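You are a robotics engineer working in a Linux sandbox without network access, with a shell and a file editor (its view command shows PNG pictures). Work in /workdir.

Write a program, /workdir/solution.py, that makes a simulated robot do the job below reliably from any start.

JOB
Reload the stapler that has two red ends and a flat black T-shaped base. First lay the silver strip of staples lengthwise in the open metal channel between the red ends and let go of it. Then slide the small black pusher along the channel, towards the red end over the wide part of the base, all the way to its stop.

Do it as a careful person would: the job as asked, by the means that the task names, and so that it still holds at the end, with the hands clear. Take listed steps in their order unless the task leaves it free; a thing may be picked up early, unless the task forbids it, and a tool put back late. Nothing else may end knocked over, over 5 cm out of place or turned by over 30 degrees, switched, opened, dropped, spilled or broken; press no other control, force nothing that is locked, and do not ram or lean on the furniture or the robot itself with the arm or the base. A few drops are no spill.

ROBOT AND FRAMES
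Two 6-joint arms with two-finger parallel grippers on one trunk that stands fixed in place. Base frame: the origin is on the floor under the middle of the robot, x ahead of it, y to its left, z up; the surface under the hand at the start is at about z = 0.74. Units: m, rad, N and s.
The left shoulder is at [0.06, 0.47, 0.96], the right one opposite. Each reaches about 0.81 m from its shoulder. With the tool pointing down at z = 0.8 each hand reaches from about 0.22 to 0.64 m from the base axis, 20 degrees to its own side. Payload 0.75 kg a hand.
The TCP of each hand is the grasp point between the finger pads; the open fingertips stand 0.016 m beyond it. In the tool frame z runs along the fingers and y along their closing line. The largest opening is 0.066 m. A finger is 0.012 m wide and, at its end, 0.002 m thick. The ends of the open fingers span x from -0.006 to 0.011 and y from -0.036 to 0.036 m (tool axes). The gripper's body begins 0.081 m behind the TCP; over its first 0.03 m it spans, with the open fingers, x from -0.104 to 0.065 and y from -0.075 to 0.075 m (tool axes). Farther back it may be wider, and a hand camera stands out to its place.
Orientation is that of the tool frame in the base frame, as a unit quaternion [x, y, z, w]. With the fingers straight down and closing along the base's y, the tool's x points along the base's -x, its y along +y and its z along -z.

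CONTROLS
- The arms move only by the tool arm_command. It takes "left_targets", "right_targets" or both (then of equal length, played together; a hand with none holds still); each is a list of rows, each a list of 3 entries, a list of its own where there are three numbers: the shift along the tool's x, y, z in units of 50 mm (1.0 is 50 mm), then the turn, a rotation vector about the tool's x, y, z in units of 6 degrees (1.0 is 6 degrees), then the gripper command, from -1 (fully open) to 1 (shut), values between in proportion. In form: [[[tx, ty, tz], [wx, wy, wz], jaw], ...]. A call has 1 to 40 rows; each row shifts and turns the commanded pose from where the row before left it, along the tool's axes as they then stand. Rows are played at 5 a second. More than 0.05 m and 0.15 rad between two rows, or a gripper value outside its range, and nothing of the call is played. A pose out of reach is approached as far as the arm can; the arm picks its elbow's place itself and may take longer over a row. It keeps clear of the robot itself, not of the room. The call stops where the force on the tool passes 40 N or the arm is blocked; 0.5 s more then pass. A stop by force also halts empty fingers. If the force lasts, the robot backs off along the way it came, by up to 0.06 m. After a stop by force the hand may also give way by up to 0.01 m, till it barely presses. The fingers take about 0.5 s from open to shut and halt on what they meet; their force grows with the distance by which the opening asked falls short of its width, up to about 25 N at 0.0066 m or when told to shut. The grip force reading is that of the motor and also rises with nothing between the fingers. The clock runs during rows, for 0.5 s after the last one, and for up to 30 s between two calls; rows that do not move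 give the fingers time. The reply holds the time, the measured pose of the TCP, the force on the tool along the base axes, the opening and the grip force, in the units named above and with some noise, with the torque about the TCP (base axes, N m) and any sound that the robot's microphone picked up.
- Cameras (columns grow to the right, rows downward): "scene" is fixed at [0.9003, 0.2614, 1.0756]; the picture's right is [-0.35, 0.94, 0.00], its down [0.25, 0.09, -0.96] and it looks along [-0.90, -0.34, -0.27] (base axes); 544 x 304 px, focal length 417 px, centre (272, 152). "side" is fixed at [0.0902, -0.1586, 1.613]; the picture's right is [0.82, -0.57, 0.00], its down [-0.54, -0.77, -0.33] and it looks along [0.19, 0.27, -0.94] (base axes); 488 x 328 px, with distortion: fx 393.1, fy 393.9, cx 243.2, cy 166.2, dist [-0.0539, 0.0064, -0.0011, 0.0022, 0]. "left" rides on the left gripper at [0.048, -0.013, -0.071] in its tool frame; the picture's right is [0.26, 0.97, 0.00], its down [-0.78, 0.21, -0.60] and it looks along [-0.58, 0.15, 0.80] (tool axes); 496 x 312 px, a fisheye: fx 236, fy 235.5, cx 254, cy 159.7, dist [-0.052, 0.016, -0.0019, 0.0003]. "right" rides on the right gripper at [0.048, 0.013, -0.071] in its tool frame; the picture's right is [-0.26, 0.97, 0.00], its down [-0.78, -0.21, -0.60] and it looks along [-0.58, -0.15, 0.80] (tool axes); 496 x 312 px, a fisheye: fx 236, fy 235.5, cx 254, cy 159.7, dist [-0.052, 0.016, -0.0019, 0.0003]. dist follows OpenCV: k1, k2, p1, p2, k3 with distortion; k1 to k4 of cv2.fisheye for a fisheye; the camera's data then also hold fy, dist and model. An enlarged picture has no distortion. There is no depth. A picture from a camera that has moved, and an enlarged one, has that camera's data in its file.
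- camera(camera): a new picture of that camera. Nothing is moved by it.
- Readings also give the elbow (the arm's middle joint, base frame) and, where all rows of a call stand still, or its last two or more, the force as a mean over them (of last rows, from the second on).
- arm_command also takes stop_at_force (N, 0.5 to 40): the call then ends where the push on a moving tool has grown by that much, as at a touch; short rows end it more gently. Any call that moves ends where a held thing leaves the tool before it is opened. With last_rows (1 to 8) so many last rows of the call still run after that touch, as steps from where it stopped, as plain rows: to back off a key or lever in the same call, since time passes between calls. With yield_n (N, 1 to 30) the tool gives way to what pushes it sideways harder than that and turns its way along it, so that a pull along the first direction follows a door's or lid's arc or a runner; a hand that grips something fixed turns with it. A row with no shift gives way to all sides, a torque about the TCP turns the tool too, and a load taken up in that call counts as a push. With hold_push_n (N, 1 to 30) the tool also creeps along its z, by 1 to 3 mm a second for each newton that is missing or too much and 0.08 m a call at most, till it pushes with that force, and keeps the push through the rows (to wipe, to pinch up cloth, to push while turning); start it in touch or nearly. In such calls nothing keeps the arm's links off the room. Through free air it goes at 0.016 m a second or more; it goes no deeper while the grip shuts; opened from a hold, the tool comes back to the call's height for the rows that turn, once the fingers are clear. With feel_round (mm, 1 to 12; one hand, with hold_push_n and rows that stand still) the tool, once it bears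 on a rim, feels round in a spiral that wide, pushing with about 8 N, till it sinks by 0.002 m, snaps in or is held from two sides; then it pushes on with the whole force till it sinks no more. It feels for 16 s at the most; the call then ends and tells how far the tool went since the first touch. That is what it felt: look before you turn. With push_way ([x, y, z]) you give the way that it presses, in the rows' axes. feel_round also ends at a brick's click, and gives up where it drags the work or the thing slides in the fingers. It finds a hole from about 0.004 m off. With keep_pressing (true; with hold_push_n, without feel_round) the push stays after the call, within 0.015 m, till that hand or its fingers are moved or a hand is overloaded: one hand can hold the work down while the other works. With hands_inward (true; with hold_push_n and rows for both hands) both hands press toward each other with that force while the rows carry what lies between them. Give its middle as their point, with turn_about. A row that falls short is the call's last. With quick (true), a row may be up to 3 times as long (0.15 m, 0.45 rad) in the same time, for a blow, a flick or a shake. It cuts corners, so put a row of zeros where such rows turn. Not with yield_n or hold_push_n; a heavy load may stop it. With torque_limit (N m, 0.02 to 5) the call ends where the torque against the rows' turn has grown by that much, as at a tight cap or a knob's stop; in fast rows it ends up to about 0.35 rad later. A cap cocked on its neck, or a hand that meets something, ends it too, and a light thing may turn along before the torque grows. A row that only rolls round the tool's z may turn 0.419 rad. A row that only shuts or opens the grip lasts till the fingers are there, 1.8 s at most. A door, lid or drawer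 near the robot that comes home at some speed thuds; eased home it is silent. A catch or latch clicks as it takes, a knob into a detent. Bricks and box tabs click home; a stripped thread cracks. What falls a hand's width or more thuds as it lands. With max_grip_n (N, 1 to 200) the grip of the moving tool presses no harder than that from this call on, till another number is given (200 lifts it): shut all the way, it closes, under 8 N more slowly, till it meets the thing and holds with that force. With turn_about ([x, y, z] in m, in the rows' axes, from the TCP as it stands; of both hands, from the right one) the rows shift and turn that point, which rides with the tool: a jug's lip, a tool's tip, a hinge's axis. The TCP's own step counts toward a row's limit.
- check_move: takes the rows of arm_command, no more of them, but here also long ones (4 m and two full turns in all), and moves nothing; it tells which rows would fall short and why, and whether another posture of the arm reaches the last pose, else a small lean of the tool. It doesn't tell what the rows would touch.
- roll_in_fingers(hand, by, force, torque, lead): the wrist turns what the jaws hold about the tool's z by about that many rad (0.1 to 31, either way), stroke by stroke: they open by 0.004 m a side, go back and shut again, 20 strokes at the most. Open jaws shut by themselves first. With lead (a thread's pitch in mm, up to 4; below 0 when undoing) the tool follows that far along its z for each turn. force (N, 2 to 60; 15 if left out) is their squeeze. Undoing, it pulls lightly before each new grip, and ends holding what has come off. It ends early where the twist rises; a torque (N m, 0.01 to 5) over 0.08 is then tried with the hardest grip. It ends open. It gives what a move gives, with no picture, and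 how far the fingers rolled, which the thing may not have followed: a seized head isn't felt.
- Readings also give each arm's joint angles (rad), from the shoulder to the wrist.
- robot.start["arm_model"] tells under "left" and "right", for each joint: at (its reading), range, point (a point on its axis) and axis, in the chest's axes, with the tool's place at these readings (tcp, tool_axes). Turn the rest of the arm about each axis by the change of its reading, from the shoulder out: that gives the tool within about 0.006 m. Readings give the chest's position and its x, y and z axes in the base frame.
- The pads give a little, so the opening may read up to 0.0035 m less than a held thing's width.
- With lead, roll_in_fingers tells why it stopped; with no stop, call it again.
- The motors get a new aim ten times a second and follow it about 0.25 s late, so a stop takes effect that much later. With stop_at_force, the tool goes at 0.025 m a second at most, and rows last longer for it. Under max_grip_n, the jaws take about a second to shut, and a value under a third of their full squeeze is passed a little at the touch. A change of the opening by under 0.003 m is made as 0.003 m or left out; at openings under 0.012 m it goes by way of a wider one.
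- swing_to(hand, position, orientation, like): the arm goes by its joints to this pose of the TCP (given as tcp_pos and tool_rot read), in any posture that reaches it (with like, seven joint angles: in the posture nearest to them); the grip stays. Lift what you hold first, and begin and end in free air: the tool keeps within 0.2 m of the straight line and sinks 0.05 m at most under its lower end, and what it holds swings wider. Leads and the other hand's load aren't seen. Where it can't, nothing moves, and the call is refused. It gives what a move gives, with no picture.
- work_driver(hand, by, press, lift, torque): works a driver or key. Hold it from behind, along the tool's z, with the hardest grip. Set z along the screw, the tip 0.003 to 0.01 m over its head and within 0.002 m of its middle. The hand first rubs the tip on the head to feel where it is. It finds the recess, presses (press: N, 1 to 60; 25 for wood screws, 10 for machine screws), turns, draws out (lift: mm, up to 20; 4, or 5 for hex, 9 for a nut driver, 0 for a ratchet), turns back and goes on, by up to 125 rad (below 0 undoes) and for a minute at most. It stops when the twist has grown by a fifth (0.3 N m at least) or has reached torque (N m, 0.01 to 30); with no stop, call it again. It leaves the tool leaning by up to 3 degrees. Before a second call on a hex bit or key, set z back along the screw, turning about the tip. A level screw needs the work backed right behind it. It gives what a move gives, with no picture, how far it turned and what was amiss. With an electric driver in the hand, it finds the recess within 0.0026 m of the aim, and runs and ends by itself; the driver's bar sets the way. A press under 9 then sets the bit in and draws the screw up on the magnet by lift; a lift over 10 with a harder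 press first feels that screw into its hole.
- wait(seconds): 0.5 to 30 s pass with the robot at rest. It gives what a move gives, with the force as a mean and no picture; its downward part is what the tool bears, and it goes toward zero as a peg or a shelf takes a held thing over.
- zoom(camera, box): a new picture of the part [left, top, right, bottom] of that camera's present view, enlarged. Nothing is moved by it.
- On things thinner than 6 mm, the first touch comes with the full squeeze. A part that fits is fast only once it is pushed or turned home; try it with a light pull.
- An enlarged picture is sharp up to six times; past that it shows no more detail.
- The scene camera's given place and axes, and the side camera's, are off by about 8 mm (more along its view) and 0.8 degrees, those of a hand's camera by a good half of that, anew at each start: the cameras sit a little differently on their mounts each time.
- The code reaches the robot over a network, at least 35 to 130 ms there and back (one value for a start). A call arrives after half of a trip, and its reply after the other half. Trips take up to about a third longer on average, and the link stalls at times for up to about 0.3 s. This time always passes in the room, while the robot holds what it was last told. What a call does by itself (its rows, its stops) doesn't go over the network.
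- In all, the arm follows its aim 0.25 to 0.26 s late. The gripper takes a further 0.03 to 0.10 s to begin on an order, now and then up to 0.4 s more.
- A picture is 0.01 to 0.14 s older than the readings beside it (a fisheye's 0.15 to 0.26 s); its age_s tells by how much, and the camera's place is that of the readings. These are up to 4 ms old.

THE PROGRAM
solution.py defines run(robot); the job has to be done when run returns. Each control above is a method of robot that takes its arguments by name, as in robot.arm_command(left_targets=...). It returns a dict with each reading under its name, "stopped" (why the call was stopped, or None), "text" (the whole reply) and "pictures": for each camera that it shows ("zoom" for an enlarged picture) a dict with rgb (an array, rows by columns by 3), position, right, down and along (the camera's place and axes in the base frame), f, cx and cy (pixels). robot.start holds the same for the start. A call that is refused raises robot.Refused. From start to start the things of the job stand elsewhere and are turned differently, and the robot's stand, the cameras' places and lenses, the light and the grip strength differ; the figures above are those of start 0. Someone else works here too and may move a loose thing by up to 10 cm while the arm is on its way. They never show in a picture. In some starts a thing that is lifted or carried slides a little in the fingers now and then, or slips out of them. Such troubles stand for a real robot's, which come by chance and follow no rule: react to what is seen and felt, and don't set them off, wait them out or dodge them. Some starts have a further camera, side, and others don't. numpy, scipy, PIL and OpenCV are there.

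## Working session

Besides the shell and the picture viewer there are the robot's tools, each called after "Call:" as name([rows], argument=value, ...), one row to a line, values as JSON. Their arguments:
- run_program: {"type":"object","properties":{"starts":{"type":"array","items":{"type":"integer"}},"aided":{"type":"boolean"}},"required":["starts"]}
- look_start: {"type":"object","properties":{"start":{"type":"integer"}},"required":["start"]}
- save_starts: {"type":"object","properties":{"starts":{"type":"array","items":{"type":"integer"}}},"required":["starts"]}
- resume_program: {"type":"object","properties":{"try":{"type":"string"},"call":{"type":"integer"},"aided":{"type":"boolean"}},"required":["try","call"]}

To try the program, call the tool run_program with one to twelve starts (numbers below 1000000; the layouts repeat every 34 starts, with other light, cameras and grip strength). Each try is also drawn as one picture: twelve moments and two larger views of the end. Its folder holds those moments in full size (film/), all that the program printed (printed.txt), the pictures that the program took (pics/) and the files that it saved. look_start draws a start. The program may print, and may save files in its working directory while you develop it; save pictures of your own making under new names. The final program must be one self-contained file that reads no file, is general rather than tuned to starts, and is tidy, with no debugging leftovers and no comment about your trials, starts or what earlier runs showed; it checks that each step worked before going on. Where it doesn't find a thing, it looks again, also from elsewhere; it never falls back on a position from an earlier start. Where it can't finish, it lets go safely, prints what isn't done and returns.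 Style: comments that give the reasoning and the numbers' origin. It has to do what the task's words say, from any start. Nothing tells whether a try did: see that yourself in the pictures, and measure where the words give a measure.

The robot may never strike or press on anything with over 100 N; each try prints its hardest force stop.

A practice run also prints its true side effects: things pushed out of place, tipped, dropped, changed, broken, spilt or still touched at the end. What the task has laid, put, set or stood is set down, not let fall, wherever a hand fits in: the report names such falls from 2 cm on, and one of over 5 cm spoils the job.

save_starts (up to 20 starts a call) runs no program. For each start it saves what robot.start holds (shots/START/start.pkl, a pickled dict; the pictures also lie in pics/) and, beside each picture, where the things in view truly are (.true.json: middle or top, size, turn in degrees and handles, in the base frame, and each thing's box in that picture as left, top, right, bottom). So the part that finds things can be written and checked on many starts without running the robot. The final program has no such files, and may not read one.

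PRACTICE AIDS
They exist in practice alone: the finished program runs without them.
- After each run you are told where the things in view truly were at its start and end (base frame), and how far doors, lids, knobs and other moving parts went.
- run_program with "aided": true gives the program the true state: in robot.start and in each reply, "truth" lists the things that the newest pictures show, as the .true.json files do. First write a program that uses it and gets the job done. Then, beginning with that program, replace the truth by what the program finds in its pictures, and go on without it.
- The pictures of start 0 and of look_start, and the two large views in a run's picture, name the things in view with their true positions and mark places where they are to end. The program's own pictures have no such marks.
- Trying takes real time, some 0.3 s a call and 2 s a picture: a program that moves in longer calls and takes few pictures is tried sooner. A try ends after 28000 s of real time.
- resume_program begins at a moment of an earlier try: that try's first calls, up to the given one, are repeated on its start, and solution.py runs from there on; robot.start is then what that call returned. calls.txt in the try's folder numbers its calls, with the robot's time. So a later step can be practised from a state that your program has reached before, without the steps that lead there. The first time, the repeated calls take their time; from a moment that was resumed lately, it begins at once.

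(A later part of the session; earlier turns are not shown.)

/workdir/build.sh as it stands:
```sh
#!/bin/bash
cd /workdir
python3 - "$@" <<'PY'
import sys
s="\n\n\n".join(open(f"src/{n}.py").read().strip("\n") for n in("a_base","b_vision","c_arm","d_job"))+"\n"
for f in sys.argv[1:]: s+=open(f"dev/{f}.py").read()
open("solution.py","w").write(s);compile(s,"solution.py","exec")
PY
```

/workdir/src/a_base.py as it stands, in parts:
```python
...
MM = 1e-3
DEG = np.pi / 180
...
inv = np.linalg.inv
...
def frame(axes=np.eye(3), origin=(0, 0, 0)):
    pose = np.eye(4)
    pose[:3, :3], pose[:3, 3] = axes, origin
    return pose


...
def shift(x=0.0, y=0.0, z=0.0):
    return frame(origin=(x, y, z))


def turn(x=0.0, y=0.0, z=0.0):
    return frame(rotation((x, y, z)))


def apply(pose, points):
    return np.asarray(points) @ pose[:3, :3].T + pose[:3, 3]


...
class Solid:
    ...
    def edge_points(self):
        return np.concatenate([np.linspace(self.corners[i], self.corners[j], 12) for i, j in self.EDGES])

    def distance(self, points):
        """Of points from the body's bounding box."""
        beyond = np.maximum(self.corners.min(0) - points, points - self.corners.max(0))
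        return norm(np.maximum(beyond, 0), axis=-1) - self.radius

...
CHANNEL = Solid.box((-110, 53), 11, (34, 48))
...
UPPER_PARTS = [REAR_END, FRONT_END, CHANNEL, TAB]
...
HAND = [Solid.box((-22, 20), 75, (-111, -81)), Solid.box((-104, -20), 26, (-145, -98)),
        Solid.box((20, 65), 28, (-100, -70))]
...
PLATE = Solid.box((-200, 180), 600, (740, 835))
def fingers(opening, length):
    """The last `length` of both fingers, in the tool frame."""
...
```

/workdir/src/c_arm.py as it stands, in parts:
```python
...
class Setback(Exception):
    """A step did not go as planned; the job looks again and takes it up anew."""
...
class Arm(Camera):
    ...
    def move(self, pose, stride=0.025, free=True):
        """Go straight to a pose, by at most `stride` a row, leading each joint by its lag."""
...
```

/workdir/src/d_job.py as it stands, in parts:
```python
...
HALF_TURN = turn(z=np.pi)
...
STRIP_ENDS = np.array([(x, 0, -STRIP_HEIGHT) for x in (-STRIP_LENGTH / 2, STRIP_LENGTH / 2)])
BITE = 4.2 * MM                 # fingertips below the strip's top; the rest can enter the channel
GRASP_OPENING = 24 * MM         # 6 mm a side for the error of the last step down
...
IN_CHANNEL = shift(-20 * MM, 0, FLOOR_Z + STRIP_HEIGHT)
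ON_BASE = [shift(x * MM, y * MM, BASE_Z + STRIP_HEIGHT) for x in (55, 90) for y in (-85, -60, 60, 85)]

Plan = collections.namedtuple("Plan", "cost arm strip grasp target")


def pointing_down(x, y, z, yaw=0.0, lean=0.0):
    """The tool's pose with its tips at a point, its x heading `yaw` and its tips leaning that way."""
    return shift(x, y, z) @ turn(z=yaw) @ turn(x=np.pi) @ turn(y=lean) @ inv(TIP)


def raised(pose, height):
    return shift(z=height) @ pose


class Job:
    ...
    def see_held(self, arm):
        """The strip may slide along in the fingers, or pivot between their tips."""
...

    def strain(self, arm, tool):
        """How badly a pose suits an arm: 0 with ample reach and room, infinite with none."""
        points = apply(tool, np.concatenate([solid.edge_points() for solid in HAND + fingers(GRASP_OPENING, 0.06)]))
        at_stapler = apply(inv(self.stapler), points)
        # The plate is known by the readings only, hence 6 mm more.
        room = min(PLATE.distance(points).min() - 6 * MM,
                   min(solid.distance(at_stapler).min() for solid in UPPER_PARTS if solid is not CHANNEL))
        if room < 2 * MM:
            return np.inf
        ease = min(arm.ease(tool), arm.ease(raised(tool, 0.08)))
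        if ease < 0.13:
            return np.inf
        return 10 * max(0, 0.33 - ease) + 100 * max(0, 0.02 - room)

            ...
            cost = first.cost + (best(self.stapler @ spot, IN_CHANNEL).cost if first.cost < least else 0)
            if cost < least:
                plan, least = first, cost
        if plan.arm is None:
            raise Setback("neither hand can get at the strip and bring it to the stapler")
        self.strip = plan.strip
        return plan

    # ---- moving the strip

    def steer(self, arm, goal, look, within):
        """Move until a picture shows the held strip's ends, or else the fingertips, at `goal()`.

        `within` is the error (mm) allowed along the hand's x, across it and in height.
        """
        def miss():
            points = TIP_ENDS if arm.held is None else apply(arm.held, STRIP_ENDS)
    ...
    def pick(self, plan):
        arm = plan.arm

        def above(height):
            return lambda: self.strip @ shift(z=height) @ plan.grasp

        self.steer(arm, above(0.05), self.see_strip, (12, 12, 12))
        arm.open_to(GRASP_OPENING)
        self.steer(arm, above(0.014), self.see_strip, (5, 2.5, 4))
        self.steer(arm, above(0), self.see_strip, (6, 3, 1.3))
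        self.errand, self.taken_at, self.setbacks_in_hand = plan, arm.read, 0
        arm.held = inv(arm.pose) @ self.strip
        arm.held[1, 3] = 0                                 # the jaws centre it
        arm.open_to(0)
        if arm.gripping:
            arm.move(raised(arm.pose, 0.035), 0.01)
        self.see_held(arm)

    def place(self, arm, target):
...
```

```bash
cd /workdir && sed 's/  */ /g; s/\[ /[/g' runs/009_start24/out.txt | cut -c1-170 | sed -n '14,140p' | grep -v TRUTH
```

```text
>> approach
 plan left 1.09 strip [589.6 253.2 748.2 0. 0. -51.7] grasp [0. 0. -4.2 -0. -8. 0. ] target [55. 85. 20. 0. 0. 0.] cpu 10.8
#9 t=30.9 left move [260.7 -198.9 -84.1 -9. 3.3 128.1] miss [-0.4 5.1 -7.8] w 0.0659 F [-25.0, 9.9, -1.9]
#10 fit4 fit_strip [-0.4 0.9 -4.2 0.6 -1. -2.6] 
>> pick 
#11 t=34.4 left move [-0.1 -2.7 -52.5 -0.8 0.4 -0.6] miss [0.4 2.1 -1.3] w 0.0659 F [5.6, -2.1, 4.6]
#12 fit5 fit_strip [-4.8 1. 0.4 -0.6 -0.6 0.1] 
 see_strip tips [3.8 0.1 44.1 0.6 -7.1 0.2] skew [0.4 -1.2 0.8] cpu 0.1
#14 t=38.5 left move [-1.3 2.3 -32.6 -1.2 -0.2 -0.3] miss [0.1 1.1 -0.5] w 0.0242 F [3.3, -3.0, 5.2]
#15 fit6 fit_strip [0.2 0.1 -0.1 -0.2 -0.1 0. ] 
 see_strip tips [-1. 0.6 9.5 0.4 -7.8 0. ] skew [0.6 -1.3 0.8] cpu 0.1
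#16 t=40.3 left move [0.1 -1.2 -13.7 -0.4 0.2 -0.1] miss [-1.3 1.2 -0.7] w 0.0242 F [-20.9, 6.3, 4.0]
#17 fit7 fit_strip [0. 0. 0.3 0.1 -0.1 0. ] 
 see_strip tips [-1.7 -0.4 -5.2 -0.1 -7.6 0.1] skew [0.6 -1.2 0.7] cpu 0.1
#19 t=44.2 left move [0. 0. 35. 0. 0. 0.] miss [-3.4 4.1 -16.6] w 0.0109 F [-3.5, 0.1, -8.2]
#20 fit8 fit_strip [-0.3 -0.3 0.2 0.2 -1. 0.3] 
#22 fit9 fit_stapler [10.8 -1.9 5.2 -0.7 0.4 -2.3] 
 find_stapler [420.8 -65.8 740. 0. 0. 44.5] cpu 0.6
>> place left 
#24 t=61.5 left move [-143.3 -181.2 8. 0.3 -0.8 96. ] miss [0.4 2.8 -7.6] w 0.0109 F [1.6, -1.9, 2.4]
#25 t=63.9 left move [0. 0. 58.6 0. 0. 0. ] miss [-5.6 2. -14.4] w 0.0109 F [-2.2, 3.7, -9.0]
#26 t=66.2 left move [-36.2 -56.6 14.4 -1.3 -1.4 0.3] miss [-2.1 0.3 -0.6] w 0.0109 F [-15.5, 23.6, 0.5]
#28 fit10 fit_strip [0.3 -0. -3.1 -0.3 0.2 0.1] 
#27 fit11 fit_stapler [2.2 8.5 -2.7 0.9 -0.1 0.1] 
 see_stapler tips [50.2 79.7 81.4] skew [-0.1 -1.8 0.6] ends [[2. 79.5 76. ] [101.9 79.1 75.1]] grasp [-1.8 0.3 -2.2 -0. -6.8 -0.3] cpu 0.5
#29 t=69.6 left move [-1.8 6.1 -37.1 0.9 0.1 0.2] miss [-1.9 0.3 -1.2] w 0.0109 F [3.3, -4.0, 5.4]
#31 fit12 fit_strip [0. -0. -0. -0.1 0. 0. ] 
#30 fit13 fit_stapler [0.7 0.2 -0.2 0. -0. 0.1] 
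 see_stapler tips [51.5 86.6 43.3] skew [-0.1 -1.7 0.6] ends [[3.3 86.6 37.6] [103.3 85.9 37.3]] grasp [-1.8 0.3 -2.2 0.1 -6.8 -0.3] cpu 0.5
#32 t=72.3 left move [2.1 0.3 -23.9 0.2 -0.1 0.4] miss [-0.3 2. -0.2] w 0.0109 F [-11.6, 14.7, 4.9]
#33 fit14 fit_strip [0. 0.1 0. -0.2 0. 0. ] 
#35 t=77.9 left move [0. 0. 122.6 0. 0. 0. ] miss [-1.1 0.8 -9.5] w 0.0226 F [1.4, -1.0, -6.9]
>> approach
 plan right 1.62 strip [396.9 42.4 759.8 -0.2 0.1 -135.3] grasp [0. 0. -4.2 -0. 16. -0. ] target [-20. 0. 44. 0. 0. 180.] cpu 0.6
#37 t=88.6 left move [-63.9 408.6 66.5 -5.6 -5.7 136.5] miss [0.8 -4.2 7. ] w 0.0655 F [10.8, -2.6, -0.9]
#38 t=96.1 right move [68.9 491. -73.5 6. -15.9 44.3] miss [-0.2 -0.5 -3.9] w 0.0659 F [-16.0, -27.1, -2.3]
#39 fit15 fit_strip [-2.7 -0. 9.6 -1. -3.1 -0.8] 
>> pick 
#40 t=99.6 right move [-4.9 2. -54.2 1.4 -3.4 -0.1] miss [0.7 0.8 1.4] w 0.0659 F [3.2, 4.7, 6.4]
#41 fit16 fit_strip [-3.8 -2.6 0.9 0.2 -0.2 0.5] 
 see_strip tips [2.9 2.7 46.2 -0.1 16.1 -0.4] skew [-1.2 3. -0. ] cpu 0.1
#43 t=103.7 right move [0.8 4.1 -34.9 -0.2 0.1 0.5] miss [0.3 1.6 1.5] w 0.0234 F [-10.0, -19.0, 4.7]
#44 fit17 fit_strip [0. -0.5 0.3 -0.2 -0. 0.2] 
 see_strip tips [-1.3 -0.5 11. 0.4 16.5 0.1] skew [-1.3 2.8 -0.2] cpu 0.1
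#45 t=105.7 right move [-0.6 -1.3 -15.2 -0.1 0.6 -0. ] miss [-0.8 -0.2 -1. ] w 0.0234 F [2.0, 2.1, 4.8]
#46 fit18 fit_strip [0.2 -0.4 -0.4 0. -0.1 0.2] 
 see_strip tips [0.4 0. -4.7 0.4 16.2 0.2] skew [-1.2 2.8 -0.4] cpu 0.1
#48 t=109.6 right move [0. 0. 35. 0. 0. 0.] miss [-0.8 -4. -14.7] w 0.0109 F [-1.8, -3.4, -8.8]
#49 fit19 fit_strip [9. 0.3 1.9 2. -1.7 -1.4] 
#51 fit20 fit_stapler [15.3 -4.3 8.5 -0.7 0.5 -3.1] 
 find_stapler [427.8 -62.8 740. 0. 0. 44.3] cpu 0.5
>> place right 
#52 t=112.0 right move [1.8 -6.4 8.5 4.5 -0.4 0.9] miss [-2.4 -0.6 -4.5] w 0.0109 F [13.9, 23.6, -6.1]
#53 t=113.8 right move [0. 0. 37.9 0. 0. 0. ] miss [-0.6 -1.2 -4.3] w 0.0109 F [-0.1, 1.4, -8.1]
#54 t=116.6 right move [30.8 -105.3 4.4 0.9 -0.6 -0.2] miss [-1. 1.3 0.7] w 0.0109 F [12.3, 15.9, -5.6]
#56 fit21 fit_strip [-8.9 -0.1 -0.6 -0.6 1.6 0.8] 
#55 fit22 fit_stapler [-5. 14.9 2.5 -0.3 0.1 0.5] 
 see_stapler tips [-6.4 -12.8 77.8] skew [-1. 2.9 -0.9] ends [[44. -13. 77.3] [-56. -13.5 74. ]] grasp [0.3 -0.5 -5.8 -1.1 16.4 0.3] cpu 0.4
#57 t=119.1 right move [-19.3 -0.2 -2.9 -2.1 0.6 -0.3] miss [-0.2 0.3 1.8] w 0.0109 F [10.2, 11.1, -5.8]
#59 fit23 fit_strip [-0.2 0.1 0. -0. 0.6 -0.1] 
#58 fit24 fit_stapler [-0.7 0.5 -0.1 -0. -0.1 0. ] 
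 see_stapler tips [-19.4 0.3 76.9] skew [-1. 3. -1.] ends [[31.2 -0.7 75.5] [-68.8 0. 73.9]] grasp [0.6 -0.6 -5.8 -1.1 15.8 0.4] cpu 0.4
#60 t=121.6 right move [-1.1 -0.5 -18. -0.7 0.6 0.4] miss [0.8 1.6 2.8] w 0.0109 F [3.5, 3.0, 7.0]
#61 t=122.8 right move [-0.8 -1.6 -2.8 -0.5 0.3 -0. ] miss [-0.5 0. 0. ] w 0.0109 F [-6.0, -8.2, 2.4]
#63 fit25 fit_strip [-0.1 0.2 -0.1 -0.2 0.4 0.1] 
#62 fit26 fit_stapler [-0.3 0.7 -0.5 -0. -0.1 0.4] 
 see_stapler tips [-20.4 0.5 59.4] skew [-1.1 3.1 -1.4] ends [[30.3 -0.6 57.3] [-69.7 -0.2 56.9]] grasp [0.7 -0.9 -5.7 -0.9 15.4 0.4] cpu 0.4
#64 t=124.9 right move [-0.5 0.1 -9.6 -0.3 0. 0.3] miss [-0.8 -0.9 -0.7] w 0.0109 F [-7.9, -10.2, 5.4]
#66 fit27 fit_strip [-0.1 -0.4 -0.1 -0.5 0. 0.3] 
#65 fit28 fit_stapler [-0.1 -0. 0. 0.1 -0.1 0.1] 
 see_stapler tips [-21.7 0.9 49.1] skew [-1.2 3.2 -1.5] ends [[29. 0.5 46.4] [-71. 0.6 47.2]] grasp [0.8 -0.4 -5.7 -0.4 15.4 0.2] cpu 0.5
#68 t=129.5 right move [0. 0. 88.3 0. 0. 0. ] miss [-1.5 -2.4 -2.3] w 0.0226 F [-1.7, -1.7, -10.5]
#70 t=133.6 right move [-47.2 -48.2 3.1 -11.1 10.1 -0.6] miss [-0.5 -0.1 0.5] w 0.0659 F [12.4, 12.5, -2.7]
#71 fit29 fit_stapler [3. -7.3 -2.6 -0.8 0.1 -1.2] 
 see_stapler tips [-93.8 3.5 143. ] skew [-0.6 3.6 -0.3] cpu 0.6
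#72 fit30 fit_pusher 0.00125 
#72 fit31 fit_strip [-0.7 -2.1 0.9 -0. -0. 0.2] 
 inspect right travel 0.00125 loaded True ends [[-70.7 -2.3 36.8] [29.3 -1.9 36.9]] cpu 0.9
>> push right 
#74 t=140.4 right move [-16.9 -21.1 -53. 16.4 -17.9 -1.6] miss [0.8 2.2 3.5] w 0.0031 F [10.0, 12.2, -6.2]
#75 fit32 fit_stapler [-1.6 13.3 3.9 2. -0.1 1.4] 
 see_stapler tips [-118.7 -6.1 90.1] skew [-2. 2.3 -1.8] cpu 0.4
#76 t=142.3 right move [-6.8 1.9 -0.1 1.1 1.5 1.6] miss [0.6 -0.1 1. ] w 0.0031 F [7.4, 11.7, -6.2]
#77 fit33 fit_stapler [-0.7 -1.4 0.1 -0.1 0.2 -0.1] 
 see_stapler tips [-121.5 0.4 90.6] skew [-1.9 2.2 -1.6] cpu 0.4
#78 t=145.3 right move [1.9 1.2 -30.6 -0.5 0.5 -0.3] miss [1. -1.1 1.4] w 0.0031 F [-0.3, -1.5, 3.7]
#79 fit34 fit_stapler [0. 1.8 -0.1 0.2 0. 0. ] 
 see_stapler tips [-119.4 -3. 61.4] skew [-2. 2. -1.6] cpu 0.5
#80 t=147.1 right move [-2. 2.3 -1.4 0.2 0.4 0.3] miss [0.4 1.6 1.9] w 0.0031 F [-6.7, -12.1, 3.8]
#81 fit35 fit_stapler [0.1 0.6 -0.4 0.2 0. 0.3] 
 see_stapler tips [-118. 1. 62.2] skew [-2.1 1.9 -1.9] cpu 0.5
#82 t=151.1 right move [41.9 39.4 -2.2 -0. 0.4 0.2] miss [-1.5 -1.2 -3. ] w 0.0031 F [-10.6, -12.7, 1.7]
#83 fit36 fit_stapler [-0.2 -2.3 0.4 -0.8 -0.1 -0.4] 
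 see_stapler tips [-62.1 1.3 56.7] skew [-1.6 2.5 -1.5] cpu 0.4
#84 t=153.3 right move [-8. -9.6 8.3 0. -0.9 -0.5] miss [0.2 0.5 -1.9] w 0.0031 F [11.0, 12.5, -5.6]
#85 t=155.5 right move [0. 0. 73.8 0. 0. 0. ] miss [-3.6 1.9 -0.8] w 0.0031 F [-0.7, -1.4, -10.8]
#87 t=159.6 right move [-8.7 -13.5 2.1 -17.1 16.4 -0.3] miss [1.1 -1.2 -0.3] w 0.0659 F [-12.9, -14.0, -1.9]
#88 fit37 fit_stapler [0.5 -12. -3.8 -1.5 0.2 -1.1] 
 see_stapler tips [-91.2 4.9 143.4] skew [-0.5 3.4 -0.4] cpu 0.6
#89 fit38 fit_pusher 0.0455 
#89 fit39 fit_strip [15.2 -2.6 -1.4 0.1 -0.5 0.2] 
 inspect right travel 0.0455 loaded True ends [[-54.8 -2.8 34.2] [45.2 -2.4 35. ]] cpu 0.9
>> recover
```

```bash
cd /workdir && python3 - <<'E'
s=open('src/d_job.py').read()
a=s.index("    def strain(self"); b=s.index("    # ---- moving the strip")
s=s[:a]+'''    def room(self, points):
        """How far points keep from the stapler's upper parts and from the robot's plate."""
        at_stapler = apply(inv(self.stapler), points)
        # The plate is known by the readings only, hence 6 mm less.
        return min(PLATE.distance(points).min() - 6 * MM,
                   min(solid.distance(at_stapler).min() for solid in UPPER_PARTS if solid is not CHANNEL))

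    def strain(self, arm, tool):
        """How badly a pose suits an arm: 0 with ample reach and room, infinite with none."""
        room = self.room(apply(tool, HAND_POINTS))
        if room < 2 * MM or arm.ease(tool) < 0.13:
            return np.inf
        ease = min(arm.ease(tool), arm.ease(raised(tool, 0.08)))
        return np.inf if ease < 0.13 else 10 * max(0, 0.33 - ease) + 100 * max(0, 0.02 - room)

    def grasps(self, strip, tilts=(0,)):
        """Plans without a target: for each arm and each way to hold the strip, the best way in."""
        plans = []
        for arm, slide, lean in itertools.product(self.arms, (0, -0.02, 0.02), LEANS):
            hold = pointing_down(slide, 0, 5 * MM * np.sin(abs(lean)) - BITE, 0, lean)
            best = Plan(np.inf, *[None] * 5)
            for tilt, pose in itertools.product(tilts, (strip, strip @ HALF_TURN)):
                # Leaning a little brings the camera over the strip; held in its middle, it hangs
                # level; tilted jaws roll it over by as much.
                cost = 2 * abs(lean - LEANS[0]) + 60 * abs(slide) + 36 * tilt ** 2
                if cost < best.cost:
                    grasp = shift(z=12 * MM * abs(tilt) - BITE) @ turn(x=tilt) @ shift(z=BITE) @ hold
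                    best = cheapest([best, Plan(cost + self.strain(arm, pose @ grasp), arm, pose, grasp, hold, None)])
            plans.append(best)
        return sorted(plans, key=lambda plan: plan.cost)

    def transfer(self, grasps, target):
        """The best of these grasps by which to bring the strip to a target in the stapler's frame."""
        best = Plan(np.inf, *[None] * 5)
        for plan, pose in itertools.product(grasps, (target, target @ HALF_TURN)):
            # The camera looks along the strip's -x, and should have the front end before it.
            cost = plan.cost + (pose[0, 0] * (0.04 - pose[0, 3]) > 0)
            if cost < best.cost:
                cost += self.strain(plan.arm, self.stapler @ pose @ plan.hold)
                best = cheapest([best, plan._replace(cost=cost, target=pose)])
        return best

    def plan(self):
        """Into the channel if one hand reaches both; else onto the base, for a second grasp."""
        grasps = self.grasps(self.strip, TILTS)
        plan = self.transfer(grasps, IN_CHANNEL)
        least = plan.cost - 3
        for spot in ON_BASE if grasps[0].cost < least else ():
            first = self.transfer(grasps, spot)
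            if first.cost < least:
                cost = first.cost + self.transfer(self.grasps(self.stapler @ spot), IN_CHANNEL).cost
                if cost < least:
                    plan, least = first, cost
        if plan.arm is None:
            raise Setback("neither hand can get at the strip and bring it to the stapler")
        self.strip = plan.strip
        return plan

'''+s[b:]
s=s.replace('''"cost arm strip grasp target")
''','''"cost arm strip grasp hold target")
LEANS = np.array([8, 0, 16, 24, -8, -16]) * DEG
TILTS = np.array([0, 8, -8, 16, -16, 24, -24]) * DEG
HAND_POINTS = np.concatenate([solid.edge_points() for solid in HAND + fingers(GRASP_OPENING, 0.06)])


def cheapest(plans):
    return min(plans, key=lambda plan: plan.cost)
''')
s=s.replace("BITE = 4.2 * MM                 # fingertips below the strip's top; the rest can enter the channel","BITE = 6.2 * MM                 # how far the fingertips' lowest corner reaches below the strip's top")
s=s.replace('''            arm.move(raised(arm.pose, 0.035), 0.01)
        self.see_held(arm)
''','''            lifted = raised(arm.pose, 0.035)
            self.steer(arm, lambda: lifted, self.see_held, (15, 15, 7))
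        else:
            self.see_held(arm)
''')
open('src/d_job.py','w').write(s)
E
./build.sh wrap
```

```text
(no output)
```

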